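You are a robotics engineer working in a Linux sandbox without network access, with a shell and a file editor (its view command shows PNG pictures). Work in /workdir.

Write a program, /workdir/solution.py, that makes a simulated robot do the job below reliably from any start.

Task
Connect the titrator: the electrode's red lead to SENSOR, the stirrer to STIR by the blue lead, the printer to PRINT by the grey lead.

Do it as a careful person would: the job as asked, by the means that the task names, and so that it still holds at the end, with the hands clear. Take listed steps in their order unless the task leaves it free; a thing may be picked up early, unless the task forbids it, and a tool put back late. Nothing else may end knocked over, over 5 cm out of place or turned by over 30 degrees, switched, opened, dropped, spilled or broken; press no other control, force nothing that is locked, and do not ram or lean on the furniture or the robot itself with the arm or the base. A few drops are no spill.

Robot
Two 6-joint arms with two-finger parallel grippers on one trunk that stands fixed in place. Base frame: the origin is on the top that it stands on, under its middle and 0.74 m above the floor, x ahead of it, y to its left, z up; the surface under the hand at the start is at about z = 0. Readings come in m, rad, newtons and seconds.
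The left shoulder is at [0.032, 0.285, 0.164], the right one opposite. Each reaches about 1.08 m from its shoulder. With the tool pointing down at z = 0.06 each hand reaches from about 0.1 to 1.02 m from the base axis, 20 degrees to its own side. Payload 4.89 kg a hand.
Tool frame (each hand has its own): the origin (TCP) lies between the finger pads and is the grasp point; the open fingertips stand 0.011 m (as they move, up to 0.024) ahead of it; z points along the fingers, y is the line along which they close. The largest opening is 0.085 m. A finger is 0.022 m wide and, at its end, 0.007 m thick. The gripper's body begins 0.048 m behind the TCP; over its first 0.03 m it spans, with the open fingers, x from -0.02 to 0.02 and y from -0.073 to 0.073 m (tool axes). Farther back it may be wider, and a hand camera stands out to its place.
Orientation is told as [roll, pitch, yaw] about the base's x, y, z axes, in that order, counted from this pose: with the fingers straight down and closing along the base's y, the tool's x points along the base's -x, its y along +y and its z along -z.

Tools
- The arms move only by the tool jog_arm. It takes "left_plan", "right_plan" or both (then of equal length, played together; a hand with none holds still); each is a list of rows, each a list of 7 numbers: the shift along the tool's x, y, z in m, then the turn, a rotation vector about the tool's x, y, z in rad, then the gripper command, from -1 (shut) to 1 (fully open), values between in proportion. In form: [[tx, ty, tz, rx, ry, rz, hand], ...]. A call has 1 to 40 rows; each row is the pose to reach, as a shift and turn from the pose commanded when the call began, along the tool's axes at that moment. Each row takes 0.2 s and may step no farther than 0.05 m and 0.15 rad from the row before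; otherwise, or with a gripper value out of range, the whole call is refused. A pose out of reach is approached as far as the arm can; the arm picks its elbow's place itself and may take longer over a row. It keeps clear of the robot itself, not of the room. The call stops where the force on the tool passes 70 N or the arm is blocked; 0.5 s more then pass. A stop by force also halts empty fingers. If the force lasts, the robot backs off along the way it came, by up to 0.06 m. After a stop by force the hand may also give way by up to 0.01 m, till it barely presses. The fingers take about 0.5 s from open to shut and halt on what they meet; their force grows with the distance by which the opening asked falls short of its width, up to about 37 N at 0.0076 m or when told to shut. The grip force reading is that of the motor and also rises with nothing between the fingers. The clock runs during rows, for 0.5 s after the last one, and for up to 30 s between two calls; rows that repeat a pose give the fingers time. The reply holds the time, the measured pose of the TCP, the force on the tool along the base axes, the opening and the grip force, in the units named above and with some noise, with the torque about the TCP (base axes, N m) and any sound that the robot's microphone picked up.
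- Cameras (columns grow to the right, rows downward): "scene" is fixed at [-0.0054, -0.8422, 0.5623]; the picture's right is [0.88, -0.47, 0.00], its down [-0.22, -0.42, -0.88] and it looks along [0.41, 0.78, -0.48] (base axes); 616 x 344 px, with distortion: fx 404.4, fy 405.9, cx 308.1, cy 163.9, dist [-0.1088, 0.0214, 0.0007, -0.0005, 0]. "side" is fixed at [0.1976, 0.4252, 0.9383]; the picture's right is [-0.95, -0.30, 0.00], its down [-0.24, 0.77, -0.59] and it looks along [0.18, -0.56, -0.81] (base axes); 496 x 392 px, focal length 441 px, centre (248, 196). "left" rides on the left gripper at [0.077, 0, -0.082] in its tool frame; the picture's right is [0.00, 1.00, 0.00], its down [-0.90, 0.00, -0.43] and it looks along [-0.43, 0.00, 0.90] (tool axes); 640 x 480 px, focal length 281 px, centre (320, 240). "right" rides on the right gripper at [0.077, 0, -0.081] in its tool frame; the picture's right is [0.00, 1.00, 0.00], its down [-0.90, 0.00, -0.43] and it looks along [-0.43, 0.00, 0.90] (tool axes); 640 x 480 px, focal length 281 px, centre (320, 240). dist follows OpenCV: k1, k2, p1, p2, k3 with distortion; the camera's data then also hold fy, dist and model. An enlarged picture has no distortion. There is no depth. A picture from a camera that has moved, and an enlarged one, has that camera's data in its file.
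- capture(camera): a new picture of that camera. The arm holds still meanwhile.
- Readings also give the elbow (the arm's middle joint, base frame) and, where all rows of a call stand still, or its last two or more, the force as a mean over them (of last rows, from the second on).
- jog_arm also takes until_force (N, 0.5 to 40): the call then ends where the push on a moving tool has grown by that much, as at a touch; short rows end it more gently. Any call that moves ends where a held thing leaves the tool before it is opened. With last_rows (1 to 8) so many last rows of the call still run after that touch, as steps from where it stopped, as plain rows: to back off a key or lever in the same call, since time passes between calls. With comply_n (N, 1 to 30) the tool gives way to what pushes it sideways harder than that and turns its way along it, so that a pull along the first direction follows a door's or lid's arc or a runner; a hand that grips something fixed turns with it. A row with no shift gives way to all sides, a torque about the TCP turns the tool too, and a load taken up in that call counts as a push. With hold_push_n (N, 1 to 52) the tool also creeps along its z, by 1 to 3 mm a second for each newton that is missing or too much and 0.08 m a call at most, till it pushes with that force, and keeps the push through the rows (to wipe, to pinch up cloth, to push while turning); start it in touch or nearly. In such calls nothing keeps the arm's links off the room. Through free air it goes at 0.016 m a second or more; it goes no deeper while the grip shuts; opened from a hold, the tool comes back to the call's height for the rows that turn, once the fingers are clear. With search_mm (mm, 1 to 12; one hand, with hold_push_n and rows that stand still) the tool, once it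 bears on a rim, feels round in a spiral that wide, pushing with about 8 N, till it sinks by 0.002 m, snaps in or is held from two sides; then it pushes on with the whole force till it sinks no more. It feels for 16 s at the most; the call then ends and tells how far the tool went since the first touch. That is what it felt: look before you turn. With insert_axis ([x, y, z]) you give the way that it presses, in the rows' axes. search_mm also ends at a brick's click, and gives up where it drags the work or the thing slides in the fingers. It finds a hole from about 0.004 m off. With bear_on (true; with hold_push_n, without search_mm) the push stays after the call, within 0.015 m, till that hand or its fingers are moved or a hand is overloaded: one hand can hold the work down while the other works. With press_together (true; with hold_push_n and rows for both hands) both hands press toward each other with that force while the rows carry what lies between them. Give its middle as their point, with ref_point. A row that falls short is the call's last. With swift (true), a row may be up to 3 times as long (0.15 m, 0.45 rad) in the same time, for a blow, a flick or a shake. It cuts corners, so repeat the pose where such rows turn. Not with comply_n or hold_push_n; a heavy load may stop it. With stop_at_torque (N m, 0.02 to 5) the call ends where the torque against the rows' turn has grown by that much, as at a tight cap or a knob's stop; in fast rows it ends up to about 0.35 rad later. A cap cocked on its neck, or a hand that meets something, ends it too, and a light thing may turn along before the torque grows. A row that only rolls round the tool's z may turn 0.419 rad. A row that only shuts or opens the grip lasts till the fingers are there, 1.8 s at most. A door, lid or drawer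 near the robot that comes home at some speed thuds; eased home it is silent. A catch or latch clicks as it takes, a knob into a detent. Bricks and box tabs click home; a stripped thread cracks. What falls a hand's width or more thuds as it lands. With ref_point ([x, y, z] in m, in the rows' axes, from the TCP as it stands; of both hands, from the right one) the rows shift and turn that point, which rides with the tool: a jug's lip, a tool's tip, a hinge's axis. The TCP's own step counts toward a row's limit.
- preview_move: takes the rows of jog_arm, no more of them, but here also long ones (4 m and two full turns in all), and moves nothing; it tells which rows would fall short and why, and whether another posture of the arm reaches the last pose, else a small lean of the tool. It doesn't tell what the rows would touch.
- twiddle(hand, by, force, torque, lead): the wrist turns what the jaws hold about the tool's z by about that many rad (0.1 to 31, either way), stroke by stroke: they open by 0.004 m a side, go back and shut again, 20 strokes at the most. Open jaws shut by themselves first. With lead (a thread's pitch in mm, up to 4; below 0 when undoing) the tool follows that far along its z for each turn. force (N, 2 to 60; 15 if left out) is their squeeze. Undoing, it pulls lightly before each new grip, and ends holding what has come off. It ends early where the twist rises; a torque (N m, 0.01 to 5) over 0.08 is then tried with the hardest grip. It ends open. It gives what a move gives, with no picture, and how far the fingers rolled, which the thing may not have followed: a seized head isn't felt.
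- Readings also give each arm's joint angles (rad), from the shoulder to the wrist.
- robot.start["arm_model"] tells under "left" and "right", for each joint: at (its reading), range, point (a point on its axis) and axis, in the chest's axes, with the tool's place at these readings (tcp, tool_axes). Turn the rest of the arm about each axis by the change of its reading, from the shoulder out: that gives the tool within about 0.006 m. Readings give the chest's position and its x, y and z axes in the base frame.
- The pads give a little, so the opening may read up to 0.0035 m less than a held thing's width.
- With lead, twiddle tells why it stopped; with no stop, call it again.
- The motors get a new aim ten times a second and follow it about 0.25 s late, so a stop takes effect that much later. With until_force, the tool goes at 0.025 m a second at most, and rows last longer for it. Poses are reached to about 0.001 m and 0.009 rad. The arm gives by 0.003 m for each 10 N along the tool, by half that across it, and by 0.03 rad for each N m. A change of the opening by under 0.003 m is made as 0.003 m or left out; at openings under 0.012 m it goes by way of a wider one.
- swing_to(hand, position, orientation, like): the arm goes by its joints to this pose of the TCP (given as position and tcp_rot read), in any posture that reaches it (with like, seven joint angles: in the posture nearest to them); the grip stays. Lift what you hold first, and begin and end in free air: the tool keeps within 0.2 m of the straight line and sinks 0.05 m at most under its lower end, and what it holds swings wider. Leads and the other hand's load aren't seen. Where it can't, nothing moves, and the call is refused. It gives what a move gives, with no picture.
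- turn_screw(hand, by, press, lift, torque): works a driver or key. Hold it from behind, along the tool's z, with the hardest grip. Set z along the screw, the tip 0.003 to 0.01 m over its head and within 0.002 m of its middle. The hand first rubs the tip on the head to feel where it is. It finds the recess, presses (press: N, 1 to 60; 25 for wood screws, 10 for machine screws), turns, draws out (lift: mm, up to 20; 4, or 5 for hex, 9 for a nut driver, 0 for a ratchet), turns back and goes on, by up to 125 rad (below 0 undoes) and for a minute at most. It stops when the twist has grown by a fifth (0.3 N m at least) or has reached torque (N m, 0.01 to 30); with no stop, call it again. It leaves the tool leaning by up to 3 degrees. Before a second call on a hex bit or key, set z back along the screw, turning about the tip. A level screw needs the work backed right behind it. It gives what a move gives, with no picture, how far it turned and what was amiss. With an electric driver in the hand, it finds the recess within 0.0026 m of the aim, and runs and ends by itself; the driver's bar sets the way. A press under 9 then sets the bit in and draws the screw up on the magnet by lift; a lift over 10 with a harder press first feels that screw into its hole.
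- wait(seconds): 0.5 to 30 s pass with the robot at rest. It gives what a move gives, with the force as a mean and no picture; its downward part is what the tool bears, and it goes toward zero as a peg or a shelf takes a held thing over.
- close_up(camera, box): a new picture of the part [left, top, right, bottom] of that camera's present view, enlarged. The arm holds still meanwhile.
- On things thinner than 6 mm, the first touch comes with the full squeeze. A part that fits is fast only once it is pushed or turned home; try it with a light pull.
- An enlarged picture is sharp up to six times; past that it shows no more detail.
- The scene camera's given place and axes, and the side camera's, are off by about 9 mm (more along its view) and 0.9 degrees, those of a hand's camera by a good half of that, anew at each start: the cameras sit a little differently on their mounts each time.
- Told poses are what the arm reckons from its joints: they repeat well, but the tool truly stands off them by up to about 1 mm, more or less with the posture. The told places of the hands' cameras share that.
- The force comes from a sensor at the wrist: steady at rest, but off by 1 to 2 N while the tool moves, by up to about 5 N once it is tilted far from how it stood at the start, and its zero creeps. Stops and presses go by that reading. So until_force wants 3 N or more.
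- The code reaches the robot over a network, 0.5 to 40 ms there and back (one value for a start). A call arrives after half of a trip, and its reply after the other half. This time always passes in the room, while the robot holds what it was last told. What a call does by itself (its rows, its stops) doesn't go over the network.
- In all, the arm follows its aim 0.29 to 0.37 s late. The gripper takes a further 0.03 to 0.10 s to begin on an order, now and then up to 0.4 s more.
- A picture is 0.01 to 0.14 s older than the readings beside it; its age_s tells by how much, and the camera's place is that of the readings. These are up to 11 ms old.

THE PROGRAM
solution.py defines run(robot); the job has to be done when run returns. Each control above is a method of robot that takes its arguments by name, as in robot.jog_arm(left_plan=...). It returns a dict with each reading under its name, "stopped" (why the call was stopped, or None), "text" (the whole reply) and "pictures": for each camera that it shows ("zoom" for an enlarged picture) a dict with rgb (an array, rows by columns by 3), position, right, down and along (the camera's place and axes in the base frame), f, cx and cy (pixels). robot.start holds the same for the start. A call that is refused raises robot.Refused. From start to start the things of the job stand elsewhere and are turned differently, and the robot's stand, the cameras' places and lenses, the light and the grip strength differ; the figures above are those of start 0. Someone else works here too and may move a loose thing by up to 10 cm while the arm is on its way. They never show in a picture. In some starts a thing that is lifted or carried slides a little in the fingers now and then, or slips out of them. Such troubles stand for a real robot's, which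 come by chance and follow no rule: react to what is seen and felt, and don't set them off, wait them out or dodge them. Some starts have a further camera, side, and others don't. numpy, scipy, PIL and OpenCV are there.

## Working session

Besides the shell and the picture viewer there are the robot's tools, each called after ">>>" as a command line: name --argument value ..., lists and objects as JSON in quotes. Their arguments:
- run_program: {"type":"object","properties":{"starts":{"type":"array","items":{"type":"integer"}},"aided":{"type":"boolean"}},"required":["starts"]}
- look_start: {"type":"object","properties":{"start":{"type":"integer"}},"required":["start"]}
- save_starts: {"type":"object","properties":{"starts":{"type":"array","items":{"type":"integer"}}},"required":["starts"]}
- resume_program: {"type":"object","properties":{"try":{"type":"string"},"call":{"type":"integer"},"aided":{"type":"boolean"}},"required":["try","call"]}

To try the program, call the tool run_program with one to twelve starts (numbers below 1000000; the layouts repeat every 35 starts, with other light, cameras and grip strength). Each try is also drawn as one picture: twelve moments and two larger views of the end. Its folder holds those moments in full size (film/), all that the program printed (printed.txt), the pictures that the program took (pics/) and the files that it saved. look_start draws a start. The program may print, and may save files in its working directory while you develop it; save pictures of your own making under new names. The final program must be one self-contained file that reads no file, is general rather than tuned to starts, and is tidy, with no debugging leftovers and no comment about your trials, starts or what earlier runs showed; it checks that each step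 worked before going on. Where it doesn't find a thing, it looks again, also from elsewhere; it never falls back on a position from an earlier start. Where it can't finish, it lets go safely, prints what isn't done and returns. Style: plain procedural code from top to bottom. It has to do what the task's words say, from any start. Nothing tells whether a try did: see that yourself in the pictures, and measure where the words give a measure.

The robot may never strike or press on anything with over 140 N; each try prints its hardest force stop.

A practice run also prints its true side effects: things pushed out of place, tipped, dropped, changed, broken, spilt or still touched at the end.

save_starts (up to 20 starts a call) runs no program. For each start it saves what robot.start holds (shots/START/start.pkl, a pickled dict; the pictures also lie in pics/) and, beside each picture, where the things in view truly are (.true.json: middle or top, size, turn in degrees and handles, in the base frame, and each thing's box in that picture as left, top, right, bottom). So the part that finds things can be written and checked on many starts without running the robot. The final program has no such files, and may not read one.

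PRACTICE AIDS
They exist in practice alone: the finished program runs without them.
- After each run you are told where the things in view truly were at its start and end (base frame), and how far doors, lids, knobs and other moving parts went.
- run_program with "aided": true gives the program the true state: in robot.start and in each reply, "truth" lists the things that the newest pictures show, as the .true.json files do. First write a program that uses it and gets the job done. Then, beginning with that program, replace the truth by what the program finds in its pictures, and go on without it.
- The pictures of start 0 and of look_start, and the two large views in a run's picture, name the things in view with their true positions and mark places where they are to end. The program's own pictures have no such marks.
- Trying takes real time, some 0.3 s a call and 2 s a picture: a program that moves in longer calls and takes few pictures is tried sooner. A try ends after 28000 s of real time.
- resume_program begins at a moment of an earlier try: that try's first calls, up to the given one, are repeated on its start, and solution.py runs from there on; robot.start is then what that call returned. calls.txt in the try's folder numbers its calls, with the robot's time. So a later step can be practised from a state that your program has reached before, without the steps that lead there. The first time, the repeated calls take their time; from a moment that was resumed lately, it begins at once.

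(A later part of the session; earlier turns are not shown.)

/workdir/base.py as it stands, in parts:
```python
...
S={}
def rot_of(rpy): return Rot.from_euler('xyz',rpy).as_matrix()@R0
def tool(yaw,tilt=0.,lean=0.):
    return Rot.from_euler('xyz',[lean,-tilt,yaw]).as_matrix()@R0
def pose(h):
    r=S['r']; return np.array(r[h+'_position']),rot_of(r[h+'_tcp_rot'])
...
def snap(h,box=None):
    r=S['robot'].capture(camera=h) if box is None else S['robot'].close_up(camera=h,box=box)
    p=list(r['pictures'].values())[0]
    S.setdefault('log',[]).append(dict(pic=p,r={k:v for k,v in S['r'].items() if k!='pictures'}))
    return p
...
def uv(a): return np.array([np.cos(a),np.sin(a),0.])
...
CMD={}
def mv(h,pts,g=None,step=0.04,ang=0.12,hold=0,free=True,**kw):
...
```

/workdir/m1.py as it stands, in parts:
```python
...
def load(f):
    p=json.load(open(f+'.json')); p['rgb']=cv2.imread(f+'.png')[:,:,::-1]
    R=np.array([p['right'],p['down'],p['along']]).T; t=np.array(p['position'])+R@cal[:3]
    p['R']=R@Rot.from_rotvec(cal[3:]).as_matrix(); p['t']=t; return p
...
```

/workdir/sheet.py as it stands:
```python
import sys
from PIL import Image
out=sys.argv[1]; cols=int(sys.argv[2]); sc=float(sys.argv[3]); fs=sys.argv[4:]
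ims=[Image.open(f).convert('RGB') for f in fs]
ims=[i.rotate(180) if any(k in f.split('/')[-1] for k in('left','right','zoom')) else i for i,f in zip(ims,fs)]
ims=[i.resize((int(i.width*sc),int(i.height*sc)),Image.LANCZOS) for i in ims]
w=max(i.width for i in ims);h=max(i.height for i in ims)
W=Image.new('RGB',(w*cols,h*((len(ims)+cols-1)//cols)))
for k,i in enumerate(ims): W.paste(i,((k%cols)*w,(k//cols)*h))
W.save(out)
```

View /workdir/pics/a.png

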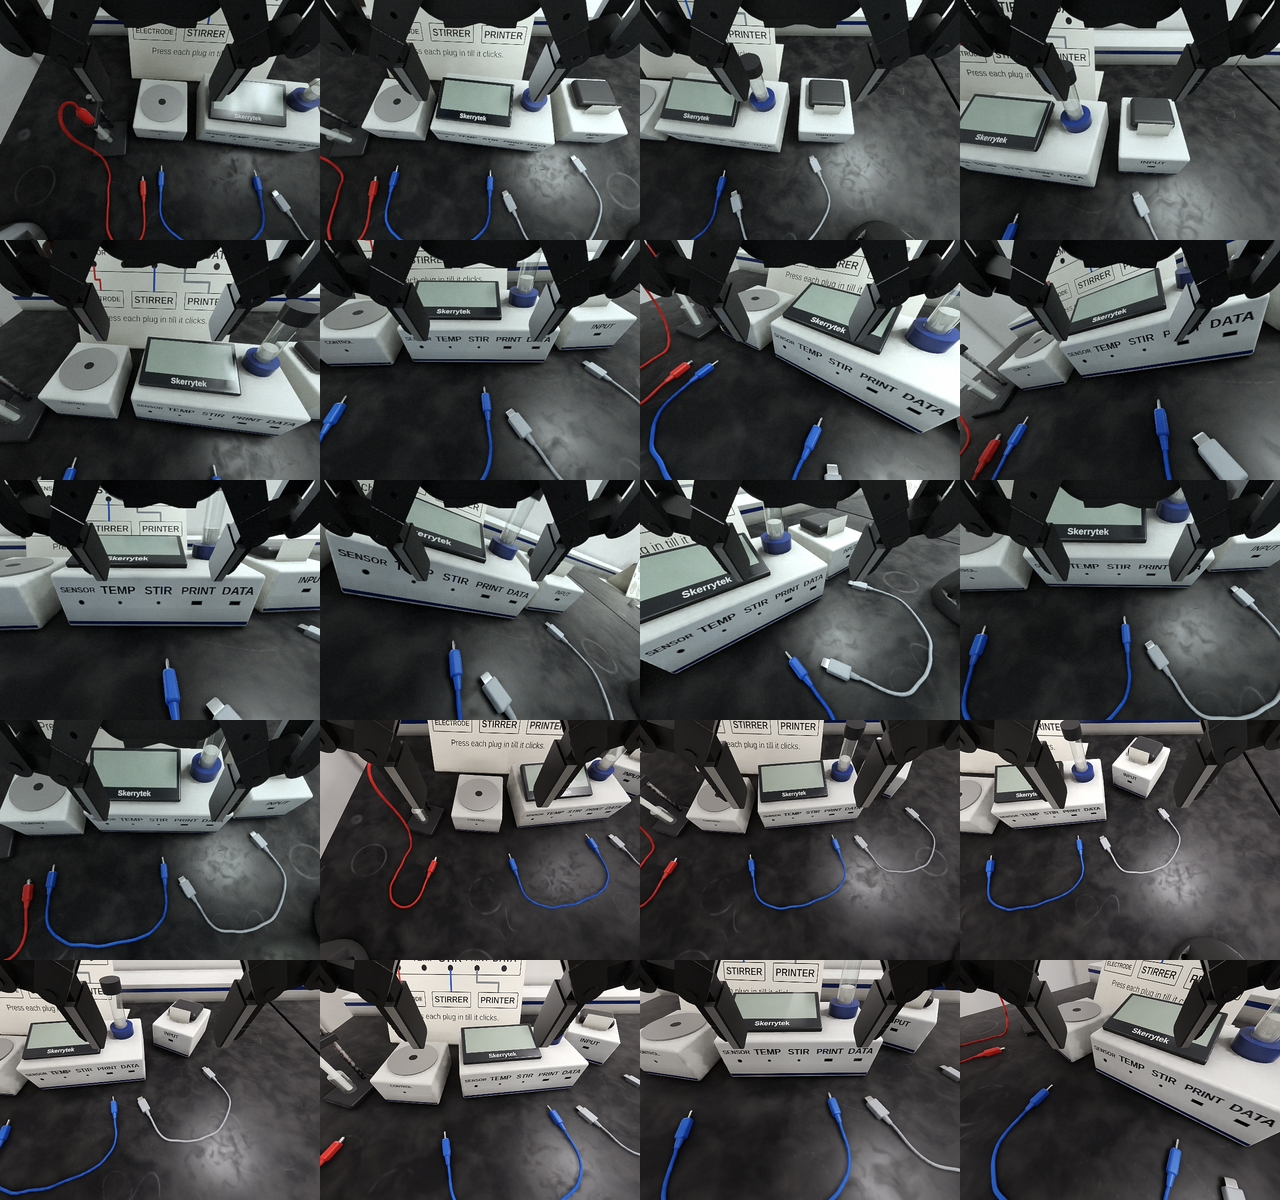

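```bash
cd /workdir; python -c "
import pickle,numpy as np
from base import rot_of
for s in range(35):
    st=pickle.load(open(f'shots/{s}/start.pkl','rb')); p=st['pictures']['left']; R=rot_of(st['left_tcp_rot'])
    print(s,p['f'],p['cx'],p['cy'],p['rgb'].shape,np.round(R.T@(p['position']-st['left_position']),4),np.round(R.T@p['along'],3),[k for k in p if k not in('position','right','down','along','f','cx','cy','age_s','rgb')], st['left_finger_gap'])
"; python sheet.py pics/a.png 5 0.4 $(ls runs/014_start10/pics/*_left.png | tail -5) $(ls runs/014_start10/pics/*_zoom.png) $(ls runs/014_start8/pics/*_left.png | tail -5) $(ls runs/014_start8/pics/*_zoom.png) $(ls runs/014_start2/pics/*_left.png | tail -5) $(ls runs/014_start2/pics/*_zoom.png)
```

```text
0 280.8 320.0 240.0 (480, 640, 3) [ 0.0766 -0.     -0.0809] [-0.428 -0.002  0.904] [] 0.0853
1 280.8 320.0 240.0 (480, 640, 3) [ 0.0769  0.0005 -0.081 ] [-0.431 -0.001  0.902] [] 0.0851
2 280.8 320.0 240.0 (480, 640, 3) [ 0.0767  0.     -0.0808] [-0.429 -0.     0.903] [] 0.0853
3 280.8 320.0 240.0 (480, 640, 3) [ 0.077   0.0004 -0.081 ] [-0.43  -0.001  0.903] [] 0.085
4 280.8 320.0 240.0 (480, 640, 3) [ 0.0769  0.0003 -0.0807] [-0.432 -0.     0.902] [] 0.085
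5 280.8 320.0 240.0 (480, 640, 3) [ 0.0768  0.0003 -0.0809] [-0.43  -0.001  0.903] [] 0.0853
6 280.8 320.0 240.0 (480, 640, 3) [ 0.0773  0.0001 -0.081 ] [-0.43   0.002  0.903] [] 0.0852
7 280.8 320.0 240.0 (480, 640, 3) [ 0.0769  0.     -0.081 ] [-0.429 -0.001  0.904] [] 0.0853
8 280.8 320.0 240.0 (480, 640, 3) [ 0.0771 -0.0004 -0.0809] [-0.432  0.001  0.902] [] 0.0852
9 280.8 320.0 240.0 (480, 640, 3) [ 0.0754  0.0003 -0.0787] [-0.43   0.001  0.903] [] 0.0852
10 280.8 320.0 240.0 (480, 640, 3) [ 0.0784 -0.0004 -0.0805] [-0.431  0.     0.902] [] 0.0852
11 280.8 320.0 240.0 (480, 640, 3) [ 0.077  -0.0002 -0.081 ] [-0.43  -0.001  0.903] [] 0.0852
12 280.8 320.0 240.0 (480, 640, 3) [ 0.0768  0.0001 -0.0814] [-0.429  0.001  0.903] [] 0.0851
13 280.8 320.0 240.0 (480, 640, 3) [ 0.0767 -0.0004 -0.0809] [-0.431  0.002  0.902] [] 0.0851
14 280.8 320.0 240.0 (480, 640, 3) [ 0.0768 -0.0004 -0.0812] [-0.429 -0.001  0.903] [] 0.0851
15 280.8 320.0 240.0 (480, 640, 3) [ 0.0774  0.     -0.0807] [-0.43  -0.002  0.903] [] 0.0853
16 280.8 320.0 240.0 (480, 640, 3) [ 0.077  -0.0001 -0.0809] [-0.431 -0.     0.902] [] 0.0852
17 280.8 320.0 240.0 (480, 640, 3) [ 0.0765  0.     -0.0812] [-0.429  0.001  0.903] [] 0.0853
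18 280.8 320.0 240.0 (480, 640, 3) [ 0.0767  0.     -0.0809] [-0.432  0.     0.902] [] 0.0851
19 280.8 320.0 240.0 (480, 640, 3) [ 0.0784  0.0002 -0.0804] [-0.43  -0.001  0.903] [] 0.0852
20 280.8 320.0 240.0 (480, 640, 3) [ 0.077  -0.     -0.0811] [-0.428  0.001  0.904] [] 0.0853
21 280.8 320.0 240.0 (480, 640, 3) [ 0.0771  0.0003 -0.0811] [-0.43   0.001  0.903] [] 0.0851
22 280.8 320.0 240.0 (480, 640, 3) [ 0.0771  0.     -0.0807] [-0.431  0.     0.902] [] 0.0853
23 280.8 320.0 240.0 (480, 640, 3) [ 0.077  -0.0005 -0.081 ] [-0.43   0.     0.903] [] 0.0853
24 280.8 320.0 240.0 (480, 640, 3) [ 0.077  -0.0001 -0.081 ] [-0.431  0.     0.902] [] 0.0851
25 280.8 320.0 240.0 (480, 640, 3) [ 0.0768  0.0002 -0.0809] [-0.431  0.001  0.902] [] 0.0853
26 280.8 320.0 240.0 (480, 640, 3) [ 0.0767 -0.     -0.081 ] [-0.431  0.     0.902] [] 0.085
27 280.8 320.0 240.0 (480, 640, 3) [ 0.0769  0.0001 -0.0811] [-0.43   0.     0.903] [] 0.0852
28 280.8 320.0 240.0 (480, 640, 3) [ 0.0773  0.0001 -0.0806] [-0.43  -0.001  0.903] [] 0.0853
29 280.8 320.0 240.0 (480, 640, 3) [ 0.0769  0.0001 -0.0811] [-0.43   0.     0.903] [] 0.0851
30 280.8 320.0 240.0 (480, 640, 3) [ 0.077  -0.0003 -0.0809] [-0.43   0.001  0.903] [] 0.0853
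31 280.8 320.0 240.0 (480, 640, 3) [ 0.0771  0.0004 -0.0811] [-0.43  -0.001  0.903] [] 0.0853
32 280.8 320.0 240.0 (480, 640, 3) [ 0.0771  0.0001 -0.0809] [-0.43   0.     0.903] [] 0.0851
33 280.8 320.0 240.0 (480, 640, 3) [ 0.0768 -0.0003 -0.0808] [-0.431  0.001  0.902] [] 0.0851
34 280.8 320.0 240.0 (480, 640, 3) [ 0.0765  0.0002 -0.0814] [-0.429 -0.002  0.903] [] 0.0851
```

View /workdir/pics/a.png

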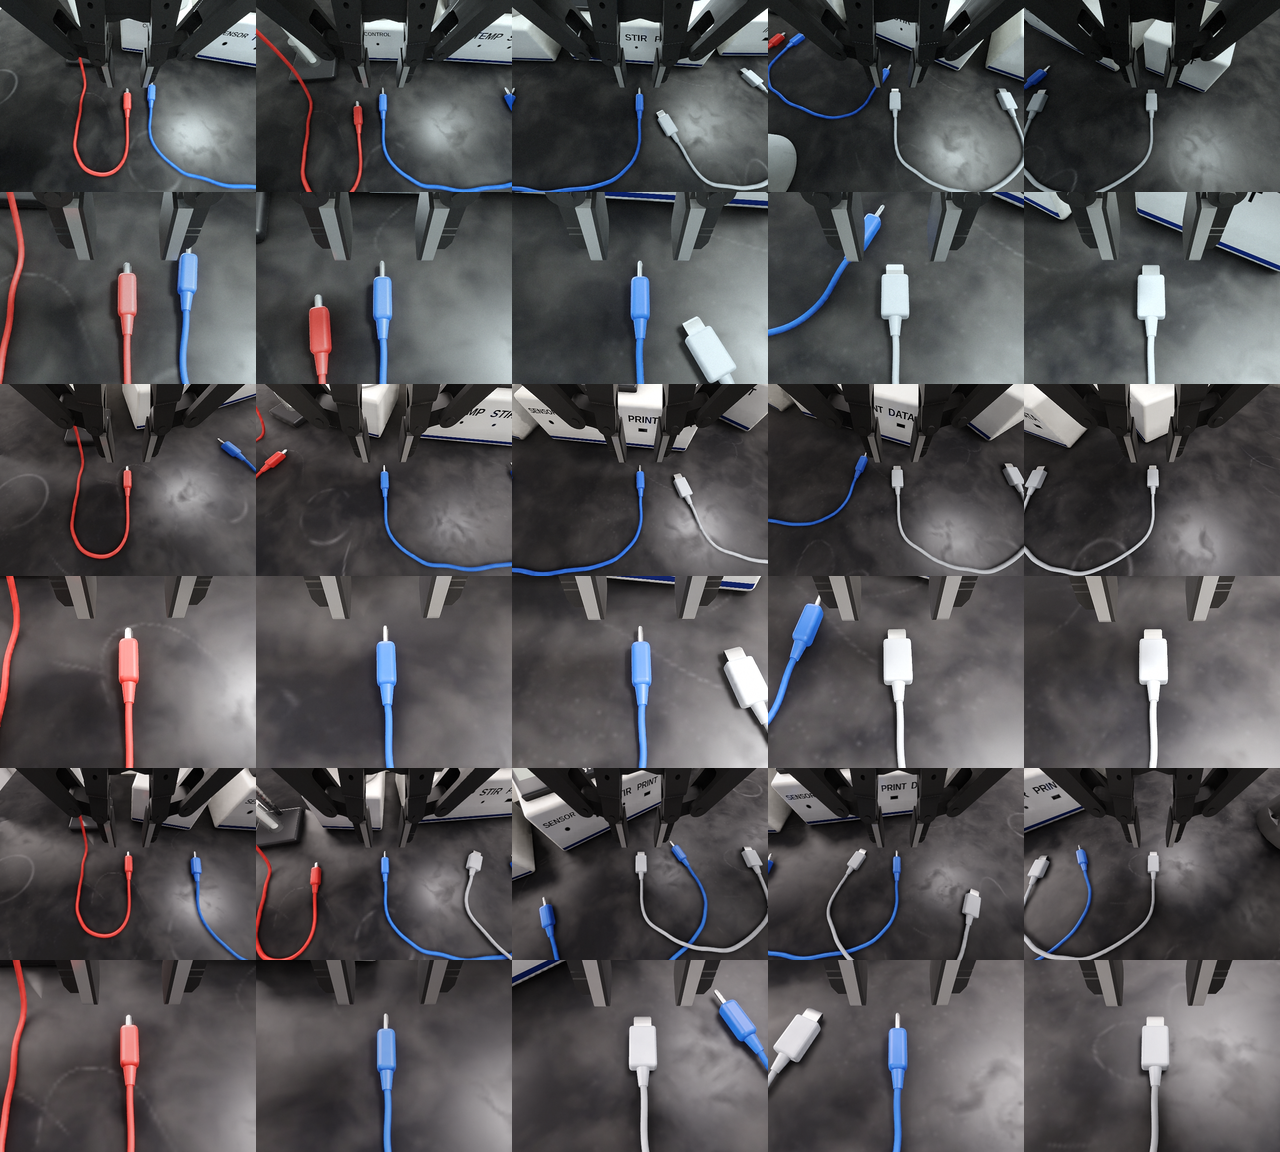

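```bash
cd /workdir; cat > e11.py <<'EOF'
def mv2(h,pts,**k):
    CMD[h]=pose(h); return mv(h,pts,**k)
def run(robot):
    S['robot']=robot; S['r']=robot.start; S['T']={}; h='left'
    p=pose('right')[0]
    mv2('right',[([p[0],p[1],0.45],tool(0)),([0.58,-0.22,0.5],tool(0))])
    p=pose(h)[0]
    mv2(h,[([p[0],p[1],0.34],tool(0)),([0.36,0.12,0.32],tool(0))])
    T={}; E=[]
    for p,R in [([0.22,0.12,0.25],tool(0,0.0)),([0.22,-0.06,0.25],tool(0,0.0)),([0.25,-0.24,0.25],tool(0,0.0))]:
        mv2(h,[(p,R)],hold=2); E.append(abs(S['err'][0]).max()); r=robot.capture(camera=h)
        for t in r['truth']: T[(t['name'],tuple(t['centre']))]=t
    d=[t for t in T.values() if t['name']=='titrator'][0]; b=np.radians(d['yaw']+90); O=np.array([*d['centre'][:2],0])-0.08*uv(b)
    for n,s,z,yaw,tilt,lean in [(-.07,0,.17,0,.3,0),(-.05,.03,.16,.6,.3,0),(-.05,0,.14,0,.4,.4),(-.04,0,.12,0,.6,0),(-.05,0,.14,0,.4,-.4),(-.05,-.03,.16,-.6,.3,0),(-.04,0,.16,0,0,0)]:
        mv2(h,[(O+n*uv(b)+s*uv(b+np.pi/2)+z*Z,tool(b+yaw,tilt,lean))],hold=2); E.append(abs(S['err'][0]).max()); snap(h)
    print(np.array(E))
EOF
cat base.py e11.py > solution.py
```

```text
(no output)
```

>>> run_program --starts '[25,27,5,30,23,1]' --aided true

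```text
start 25: the program ran to its end; ended at 22 s after 22 calls; force stops 0; side effects: none; picture: runs/015_start25/film.png
truly, at the start (base frame, m): blue lead middle [0.104, 0.013, 0.003]; blue plug middle [0.221, 0.093, 0.006], turned -107.0 degrees; blue plug middle [0.158, -0.118, 0.006], turned -107.0 degrees; grey lead middle [0.116, -0.116, 0.004]; grey plug middle [0.219, -0.04, 0.005], turned -101.0 degrees; grey plug middle [0.182, -0.226, 0.005], turned -101.0 degrees; red lead middle [0.197, 0.276, 0.064]; red plug middle [0.187, 0.216, 0.006], turned -90.0 degrees; wiring chart middle [0.574, 0.113, 0.133], turned -85.0 degrees; bottle cap middle [0.834, 0.27, 0.197], turned -83.0 degrees; bottle cap middle [0.825, 0.365, 0.227], turned -105.0 degrees; reagent bottle middle [0.834, 0.27, 0.139], turned -83.0 degrees; reagent bottle middle [0.825, 0.365, 0.154], turned -105.0 degrees; magnetic stirrer middle [0.35, 0.145, 0.038], turned -93.0 degrees; result printer middle [0.393, -0.324, 0.05], turned -106.0 degrees; electrode stand middle [0.309, 0.29, 0.085], turned -90.0 degrees
truly, at the end (base frame, m): blue lead middle [0.104, 0.013, 0.003]; blue plug middle [0.221, 0.093, 0.006], turned -107.0 degrees; blue plug middle [0.158, -0.118, 0.006], turned -107.0 degrees; grey lead middle [0.116, -0.116, 0.004]; grey plug middle [0.219, -0.04, 0.005], turned -101.0 degrees; grey plug middle [0.182, -0.226, 0.005], turned -101.0 degrees; red lead middle [0.197, 0.276, 0.064]; red plug middle [0.187, 0.216, 0.006], turned -90.0 degrees; titrator middle [0.366, -0.097, 0.099], turned -90.0 degrees; magnetic stirrer middle [0.35, 0.145, 0.038], turned -93.0 degrees; result printer middle [0.393, -0.324, 0.05], turned -106.0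 degrees; wiring chart middle [0.574, 0.113, 0.133], turned -85.0 degrees; electrode stand middle [0.309, 0.29, 0.085], turned -90.0 degrees
[  0.8   0.7   1.  115.8 144.  114.  114.    0.5   0.7   0.8]

start 27: the program ran to its end; ended at 25 s after 22 calls; force stops 0; side effects: none; picture: runs/015_start27/film.png
truly, at the start (base frame, m): blue lead middle [0.187, 0.041, 0.003]; blue plug middle [0.252, 0.167, 0.006], turned -79.0 degrees; blue plug middle [0.296, -0.049, 0.006], turned -79.0 degrees; grey lead middle [0.134, -0.237, 0.003]; grey plug middle [0.17, -0.114, 0.005], turned -64.0 degrees; grey plug middle [0.254, -0.285, 0.005], turned -64.0 degrees; red lead middle [0.158, 0.226, 0.064]; red plug middle [0.173, 0.167, 0.006], turned -66.0 degrees; titrator middle [0.425, -0.084, 0.099], turned -88.0 degrees; result printer middle [0.417, -0.344, 0.05], turned -115.0 degrees; magnetic stirrer middle [0.415, 0.16, 0.038], turned -92.0 degrees; wiring chart middle [0.66, 0.032, 0.133], turned -93.0 degrees; electrode stand middle [0.254, 0.284, 0.085], turned -66.0 degrees; bottle cap middle [0.875, 0.365, 0.227], turned -105.0 degrees; bottle cap middle [0.884, 0.27, 0.197], turned -83.0 degrees
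truly, at the end (base frame, m): blue lead middle [0.187, 0.041, 0.003]; blue plug middle [0.252, 0.167, 0.006], turned -79.0 degrees; blue plug middle [0.296, -0.049, 0.006], turned -79.0 degrees; grey lead middle [0.134, -0.237, 0.003]; grey plug middle [0.17, -0.114, 0.005], turned -64.0 degrees; grey plug middle [0.254, -0.285, 0.005], turned -64.0 degrees; red lead middle [0.158, 0.226, 0.064]; red plug middle [0.173, 0.167, 0.006], turned -66.0 degrees; titrator middle [0.425, -0.084, 0.099], turned -88.0 degrees; magnetic stirrer middle [0.415, 0.16, 0.038], turned -92.0 degrees; result printer middle [0.417, -0.344, 0.05], turned -115.0 degrees; wiring chart middle [0.66, 0.032, 0.133], turned -93.0 degrees; electrode stand middle [0.254, 0.284, 0.085], turned -66.0 degrees
[0.4 0.7 0.5 0.6 0.6 0.3 0.7 0.1 0.4 0.7]

start 5: the program ran to its end; ended at 26 s after 22 calls; force stops 0; side effects: none; picture: runs/015_start5/film.png
truly, at the start (base frame, m): blue lead middle [0.254, -0.13, 0.003]; blue plug middle [0.345, -0.021, 0.006], turned -91.0 degrees; blue plug middle [0.342, -0.241, 0.006], turned -91.0 degrees; grey lead middle [0.274, -0.318, 0.003]; grey plug middle [0.288, -0.19, 0.006], turned -53.0 degrees; grey plug middle [0.4, -0.343, 0.005], turned -54.0 degrees; red lead middle [0.358, 0.219, 0.064]; red plug middle [0.333, 0.163, 0.006], turned -104.0 degrees; magnetic stirrer middle [0.479, 0.076, 0.038], turned -88.0 degrees; wiring chart middle [0.692, -0.022, 0.133], turned -89.0 degrees; electrode stand middle [0.469, 0.207, 0.085], turned -104.0 degrees; result printer middle [0.597, -0.368, 0.05], turned -101.0 degrees; titrator middle [0.483, -0.139, 0.099], turned -84.0 degrees; bottle cap middle [0.934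, 0.22, 0.197], turned -83.0 degrees; bottle cap middle [0.925, 0.315, 0.227], turned -105.0 degrees; reagent bottle middle [0.934, 0.22, 0.139], turned -83.0 degrees
truly, at the end (base frame, m): blue lead middle [0.254, -0.13, 0.003]; blue plug middle [0.345, -0.021, 0.006], turned -91.0 degrees; blue plug middle [0.342, -0.241, 0.006], turned -91.0 degrees; grey lead middle [0.274, -0.318, 0.003]; grey plug middle [0.288, -0.19, 0.006], turned -53.0 degrees; grey plug middle [0.4, -0.343, 0.005], turned -54.0 degrees; red lead middle [0.358, 0.219, 0.064]; red plug middle [0.333, 0.163, 0.006], turned -104.0 degrees; titrator middle [0.483, -0.139, 0.099], turned -84.0 degrees; magnetic stirrer middle [0.479, 0.076, 0.038], turned -88.0 degrees; result printer middle [0.597, -0.368, 0.05], turned -101.0 degrees; wiring chart middle [0.692, -0.022, 0.133], turned -89.0 degrees; electrode stand middle [0.469, 0.207, 0.085], turned -104.0 degrees
[0.2 0.4 0.8 1.1 0.6 0.6 1.  0.9 0.3 0.5]

start 30: the program ran to its end; ended at 26 s after 22 calls; force stops 0; side effects: none; picture: runs/015_start30/film.png
truly, at the start (base frame, m): blue lead middle [0.198, -0.04, 0.003]; blue plug middle [0.27, 0.082, 0.006], turned -82.0 degrees; blue plug middle [0.302, -0.136, 0.006], turned -82.0 degrees; grey lead middle [0.253, -0.317, 0.003]; grey plug middle [0.353, -0.237, 0.005], turned -99.0 degrees; grey plug middle [0.323, -0.424, 0.005], turned -99.0 degrees; red lead middle [0.371, 0.208, 0.064]; red plug middle [0.363, 0.147, 0.006], turned -88.0 degrees; result printer middle [0.558, -0.407, 0.05], turned -114.0 degrees; magnetic stirrer middle [0.49, 0.094, 0.038], turned -79.0 degrees; electrode stand middle [0.482, 0.226, 0.085], turned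 -88.0 degrees; titrator middle [0.482, -0.141, 0.099], turned -87.0 degrees; wiring chart middle [0.698, -0.077, 0.133], turned -85.0 degrees
truly, at the end (base frame, m): blue lead middle [0.198, -0.04, 0.003]; blue plug middle [0.27, 0.082, 0.006], turned -82.0 degrees; blue plug middle [0.302, -0.136, 0.006], turned -82.0 degrees; grey lead middle [0.253, -0.317, 0.003]; grey plug middle [0.353, -0.237, 0.005], turned -99.0 degrees; grey plug middle [0.323, -0.424, 0.005], turned -99.0 degrees; red lead middle [0.371, 0.208, 0.064]; red plug middle [0.363, 0.147, 0.006], turned -88.0 degrees; titrator middle [0.482, -0.141, 0.099], turned -87.0 degrees; magnetic stirrer middle [0.49, 0.094, 0.038], turned -79.0 degrees; wiring chart middle [0.698, -0.077, 0.133], turned -85.0 degrees; result printer middle [0.558, -0.407, 0.05], turned -114.0 degrees; electrode stand middle [0.482, 0.226, 0.085], turned -88.0 degrees
[0.4 0.8 0.5 0.4 0.3 0.4 0.8 0.5 0.1 0.6]

start 23: the program ran to its end; ended at 25 s after 22 calls; force stops 0; side effects: none; picture: runs/015_start23/film.png
truly, at the start (base frame, m): blue lead middle [0.194, 0.063, 0.003]; blue plug middle [0.286, 0.171, 0.006], turned -92.0 degrees; blue plug middle [0.28, -0.049, 0.006], turned -92.0 degrees; grey lead middle [0.199, -0.222, 0.003]; grey plug middle [0.244, -0.102, 0.005], turned -68.0 degrees; grey plug middle [0.315, -0.278, 0.005], turned -68.0 degrees; red lead middle [0.265, 0.313, 0.064]; red plug middle [0.265, 0.253, 0.006], turned -79.0 degrees; result printer middle [0.506, -0.28, 0.05], turned -121.0 degrees; electrode stand middle [0.371, 0.35, 0.085], turned -79.0 degrees; titrator middle [0.466, -0.038, 0.099], turned -94.0 degrees; magnetic stirrer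 middle [0.462, 0.197, 0.038], turned -96.0 degrees; wiring chart middle [0.715, 0.069, 0.133], turned -93.0 degrees
truly, at the end (base frame, m): blue lead middle [0.194, 0.063, 0.003]; blue plug middle [0.286, 0.171, 0.006], turned -92.0 degrees; blue plug middle [0.28, -0.049, 0.006], turned -92.0 degrees; grey lead middle [0.199, -0.222, 0.003]; grey plug middle [0.244, -0.102, 0.005], turned -68.0 degrees; grey plug middle [0.315, -0.278, 0.005], turned -68.0 degrees; red lead middle [0.265, 0.313, 0.064]; red plug middle [0.265, 0.253, 0.006], turned -79.0 degrees; titrator middle [0.466, -0.038, 0.099], turned -94.0 degrees; magnetic stirrer middle [0.462, 0.197, 0.038], turned -96.0 degrees; result printer middle [0.506, -0.28, 0.05], turned -121.0 degrees; wiring chart middle [0.715, 0.069, 0.133], turned -93.0 degrees; electrode stand middle [0.371, 0.35, 0.085], turned -79.0 degrees
[0.5 0.3 0.7 1.5 0.2 0.8 0.3 0.5 0.3 0.7]

start 1: the program ran to its end; ended at 25 s after 22 calls; force stops 0; side effects: none; picture: runs/015_start1/film.png
truly, at the start (base frame, m): blue lead middle [0.249, -0.045, 0.003]; blue plug middle [0.35, 0.054, 0.006], turned -97.0 degrees; blue plug middle [0.325, -0.164, 0.006], turned -97.0 degrees; grey lead middle [0.148, -0.211, 0.003]; grey plug middle [0.153, -0.082, 0.005], turned -50.0 degrees; grey plug middle [0.275, -0.228, 0.005], turned -50.0 degrees; red lead middle [0.344, 0.212, 0.064]; red plug middle [0.332, 0.152, 0.006], turned -91.0 degrees; electrode stand middle [0.456, 0.224, 0.085], turned -91.0 degrees; magnetic stirrer middle [0.487, 0.086, 0.038], turned -70.0 degrees; result printer middle [0.526, -0.39, 0.05], turned -118.0 degrees; wiring chart middle [0.695, -0.037, 0.133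], turned -89.0 degrees; titrator middle [0.47, -0.144, 0.099], turned -88.0 degrees; bottle cap middle [0.925, 0.315, 0.227], turned -105.0 degrees; bottle cap middle [0.934, 0.22, 0.197], turned -83.0 degrees
truly, at the end (base frame, m): blue lead middle [0.249, -0.045, 0.003]; blue plug middle [0.35, 0.054, 0.006], turned -97.0 degrees; blue plug middle [0.325, -0.164, 0.006], turned -97.0 degrees; grey lead middle [0.148, -0.211, 0.003]; grey plug middle [0.153, -0.082, 0.005], turned -50.0 degrees; grey plug middle [0.275, -0.228, 0.005], turned -50.0 degrees; red lead middle [0.344, 0.212, 0.064]; red plug middle [0.332, 0.152, 0.006], turned -91.0 degrees; titrator middle [0.47, -0.144, 0.099], turned -88.0 degrees; magnetic stirrer middle [0.487, 0.086, 0.038], turned -70.0 degrees; result printer middle [0.526, -0.39, 0.05], turned -118.0 degrees; wiring chart middle [0.695, -0.037, 0.133], turned -89.0 degrees; electrode stand middle [0.456, 0.224, 0.085], turned -91.0 degrees
[0.6 1.  1.1 0.1 0.2 0.3 0.7 0.8 0.5 0.2]
```

```bash
cd /workdir; python sheet.py pics/a.png 3 0.7 $(for s in 25 27 5 30; do ls runs/015_start$s/pics/*_left.png | sed -n 2,4p; done)
```

```text
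(no output)
```

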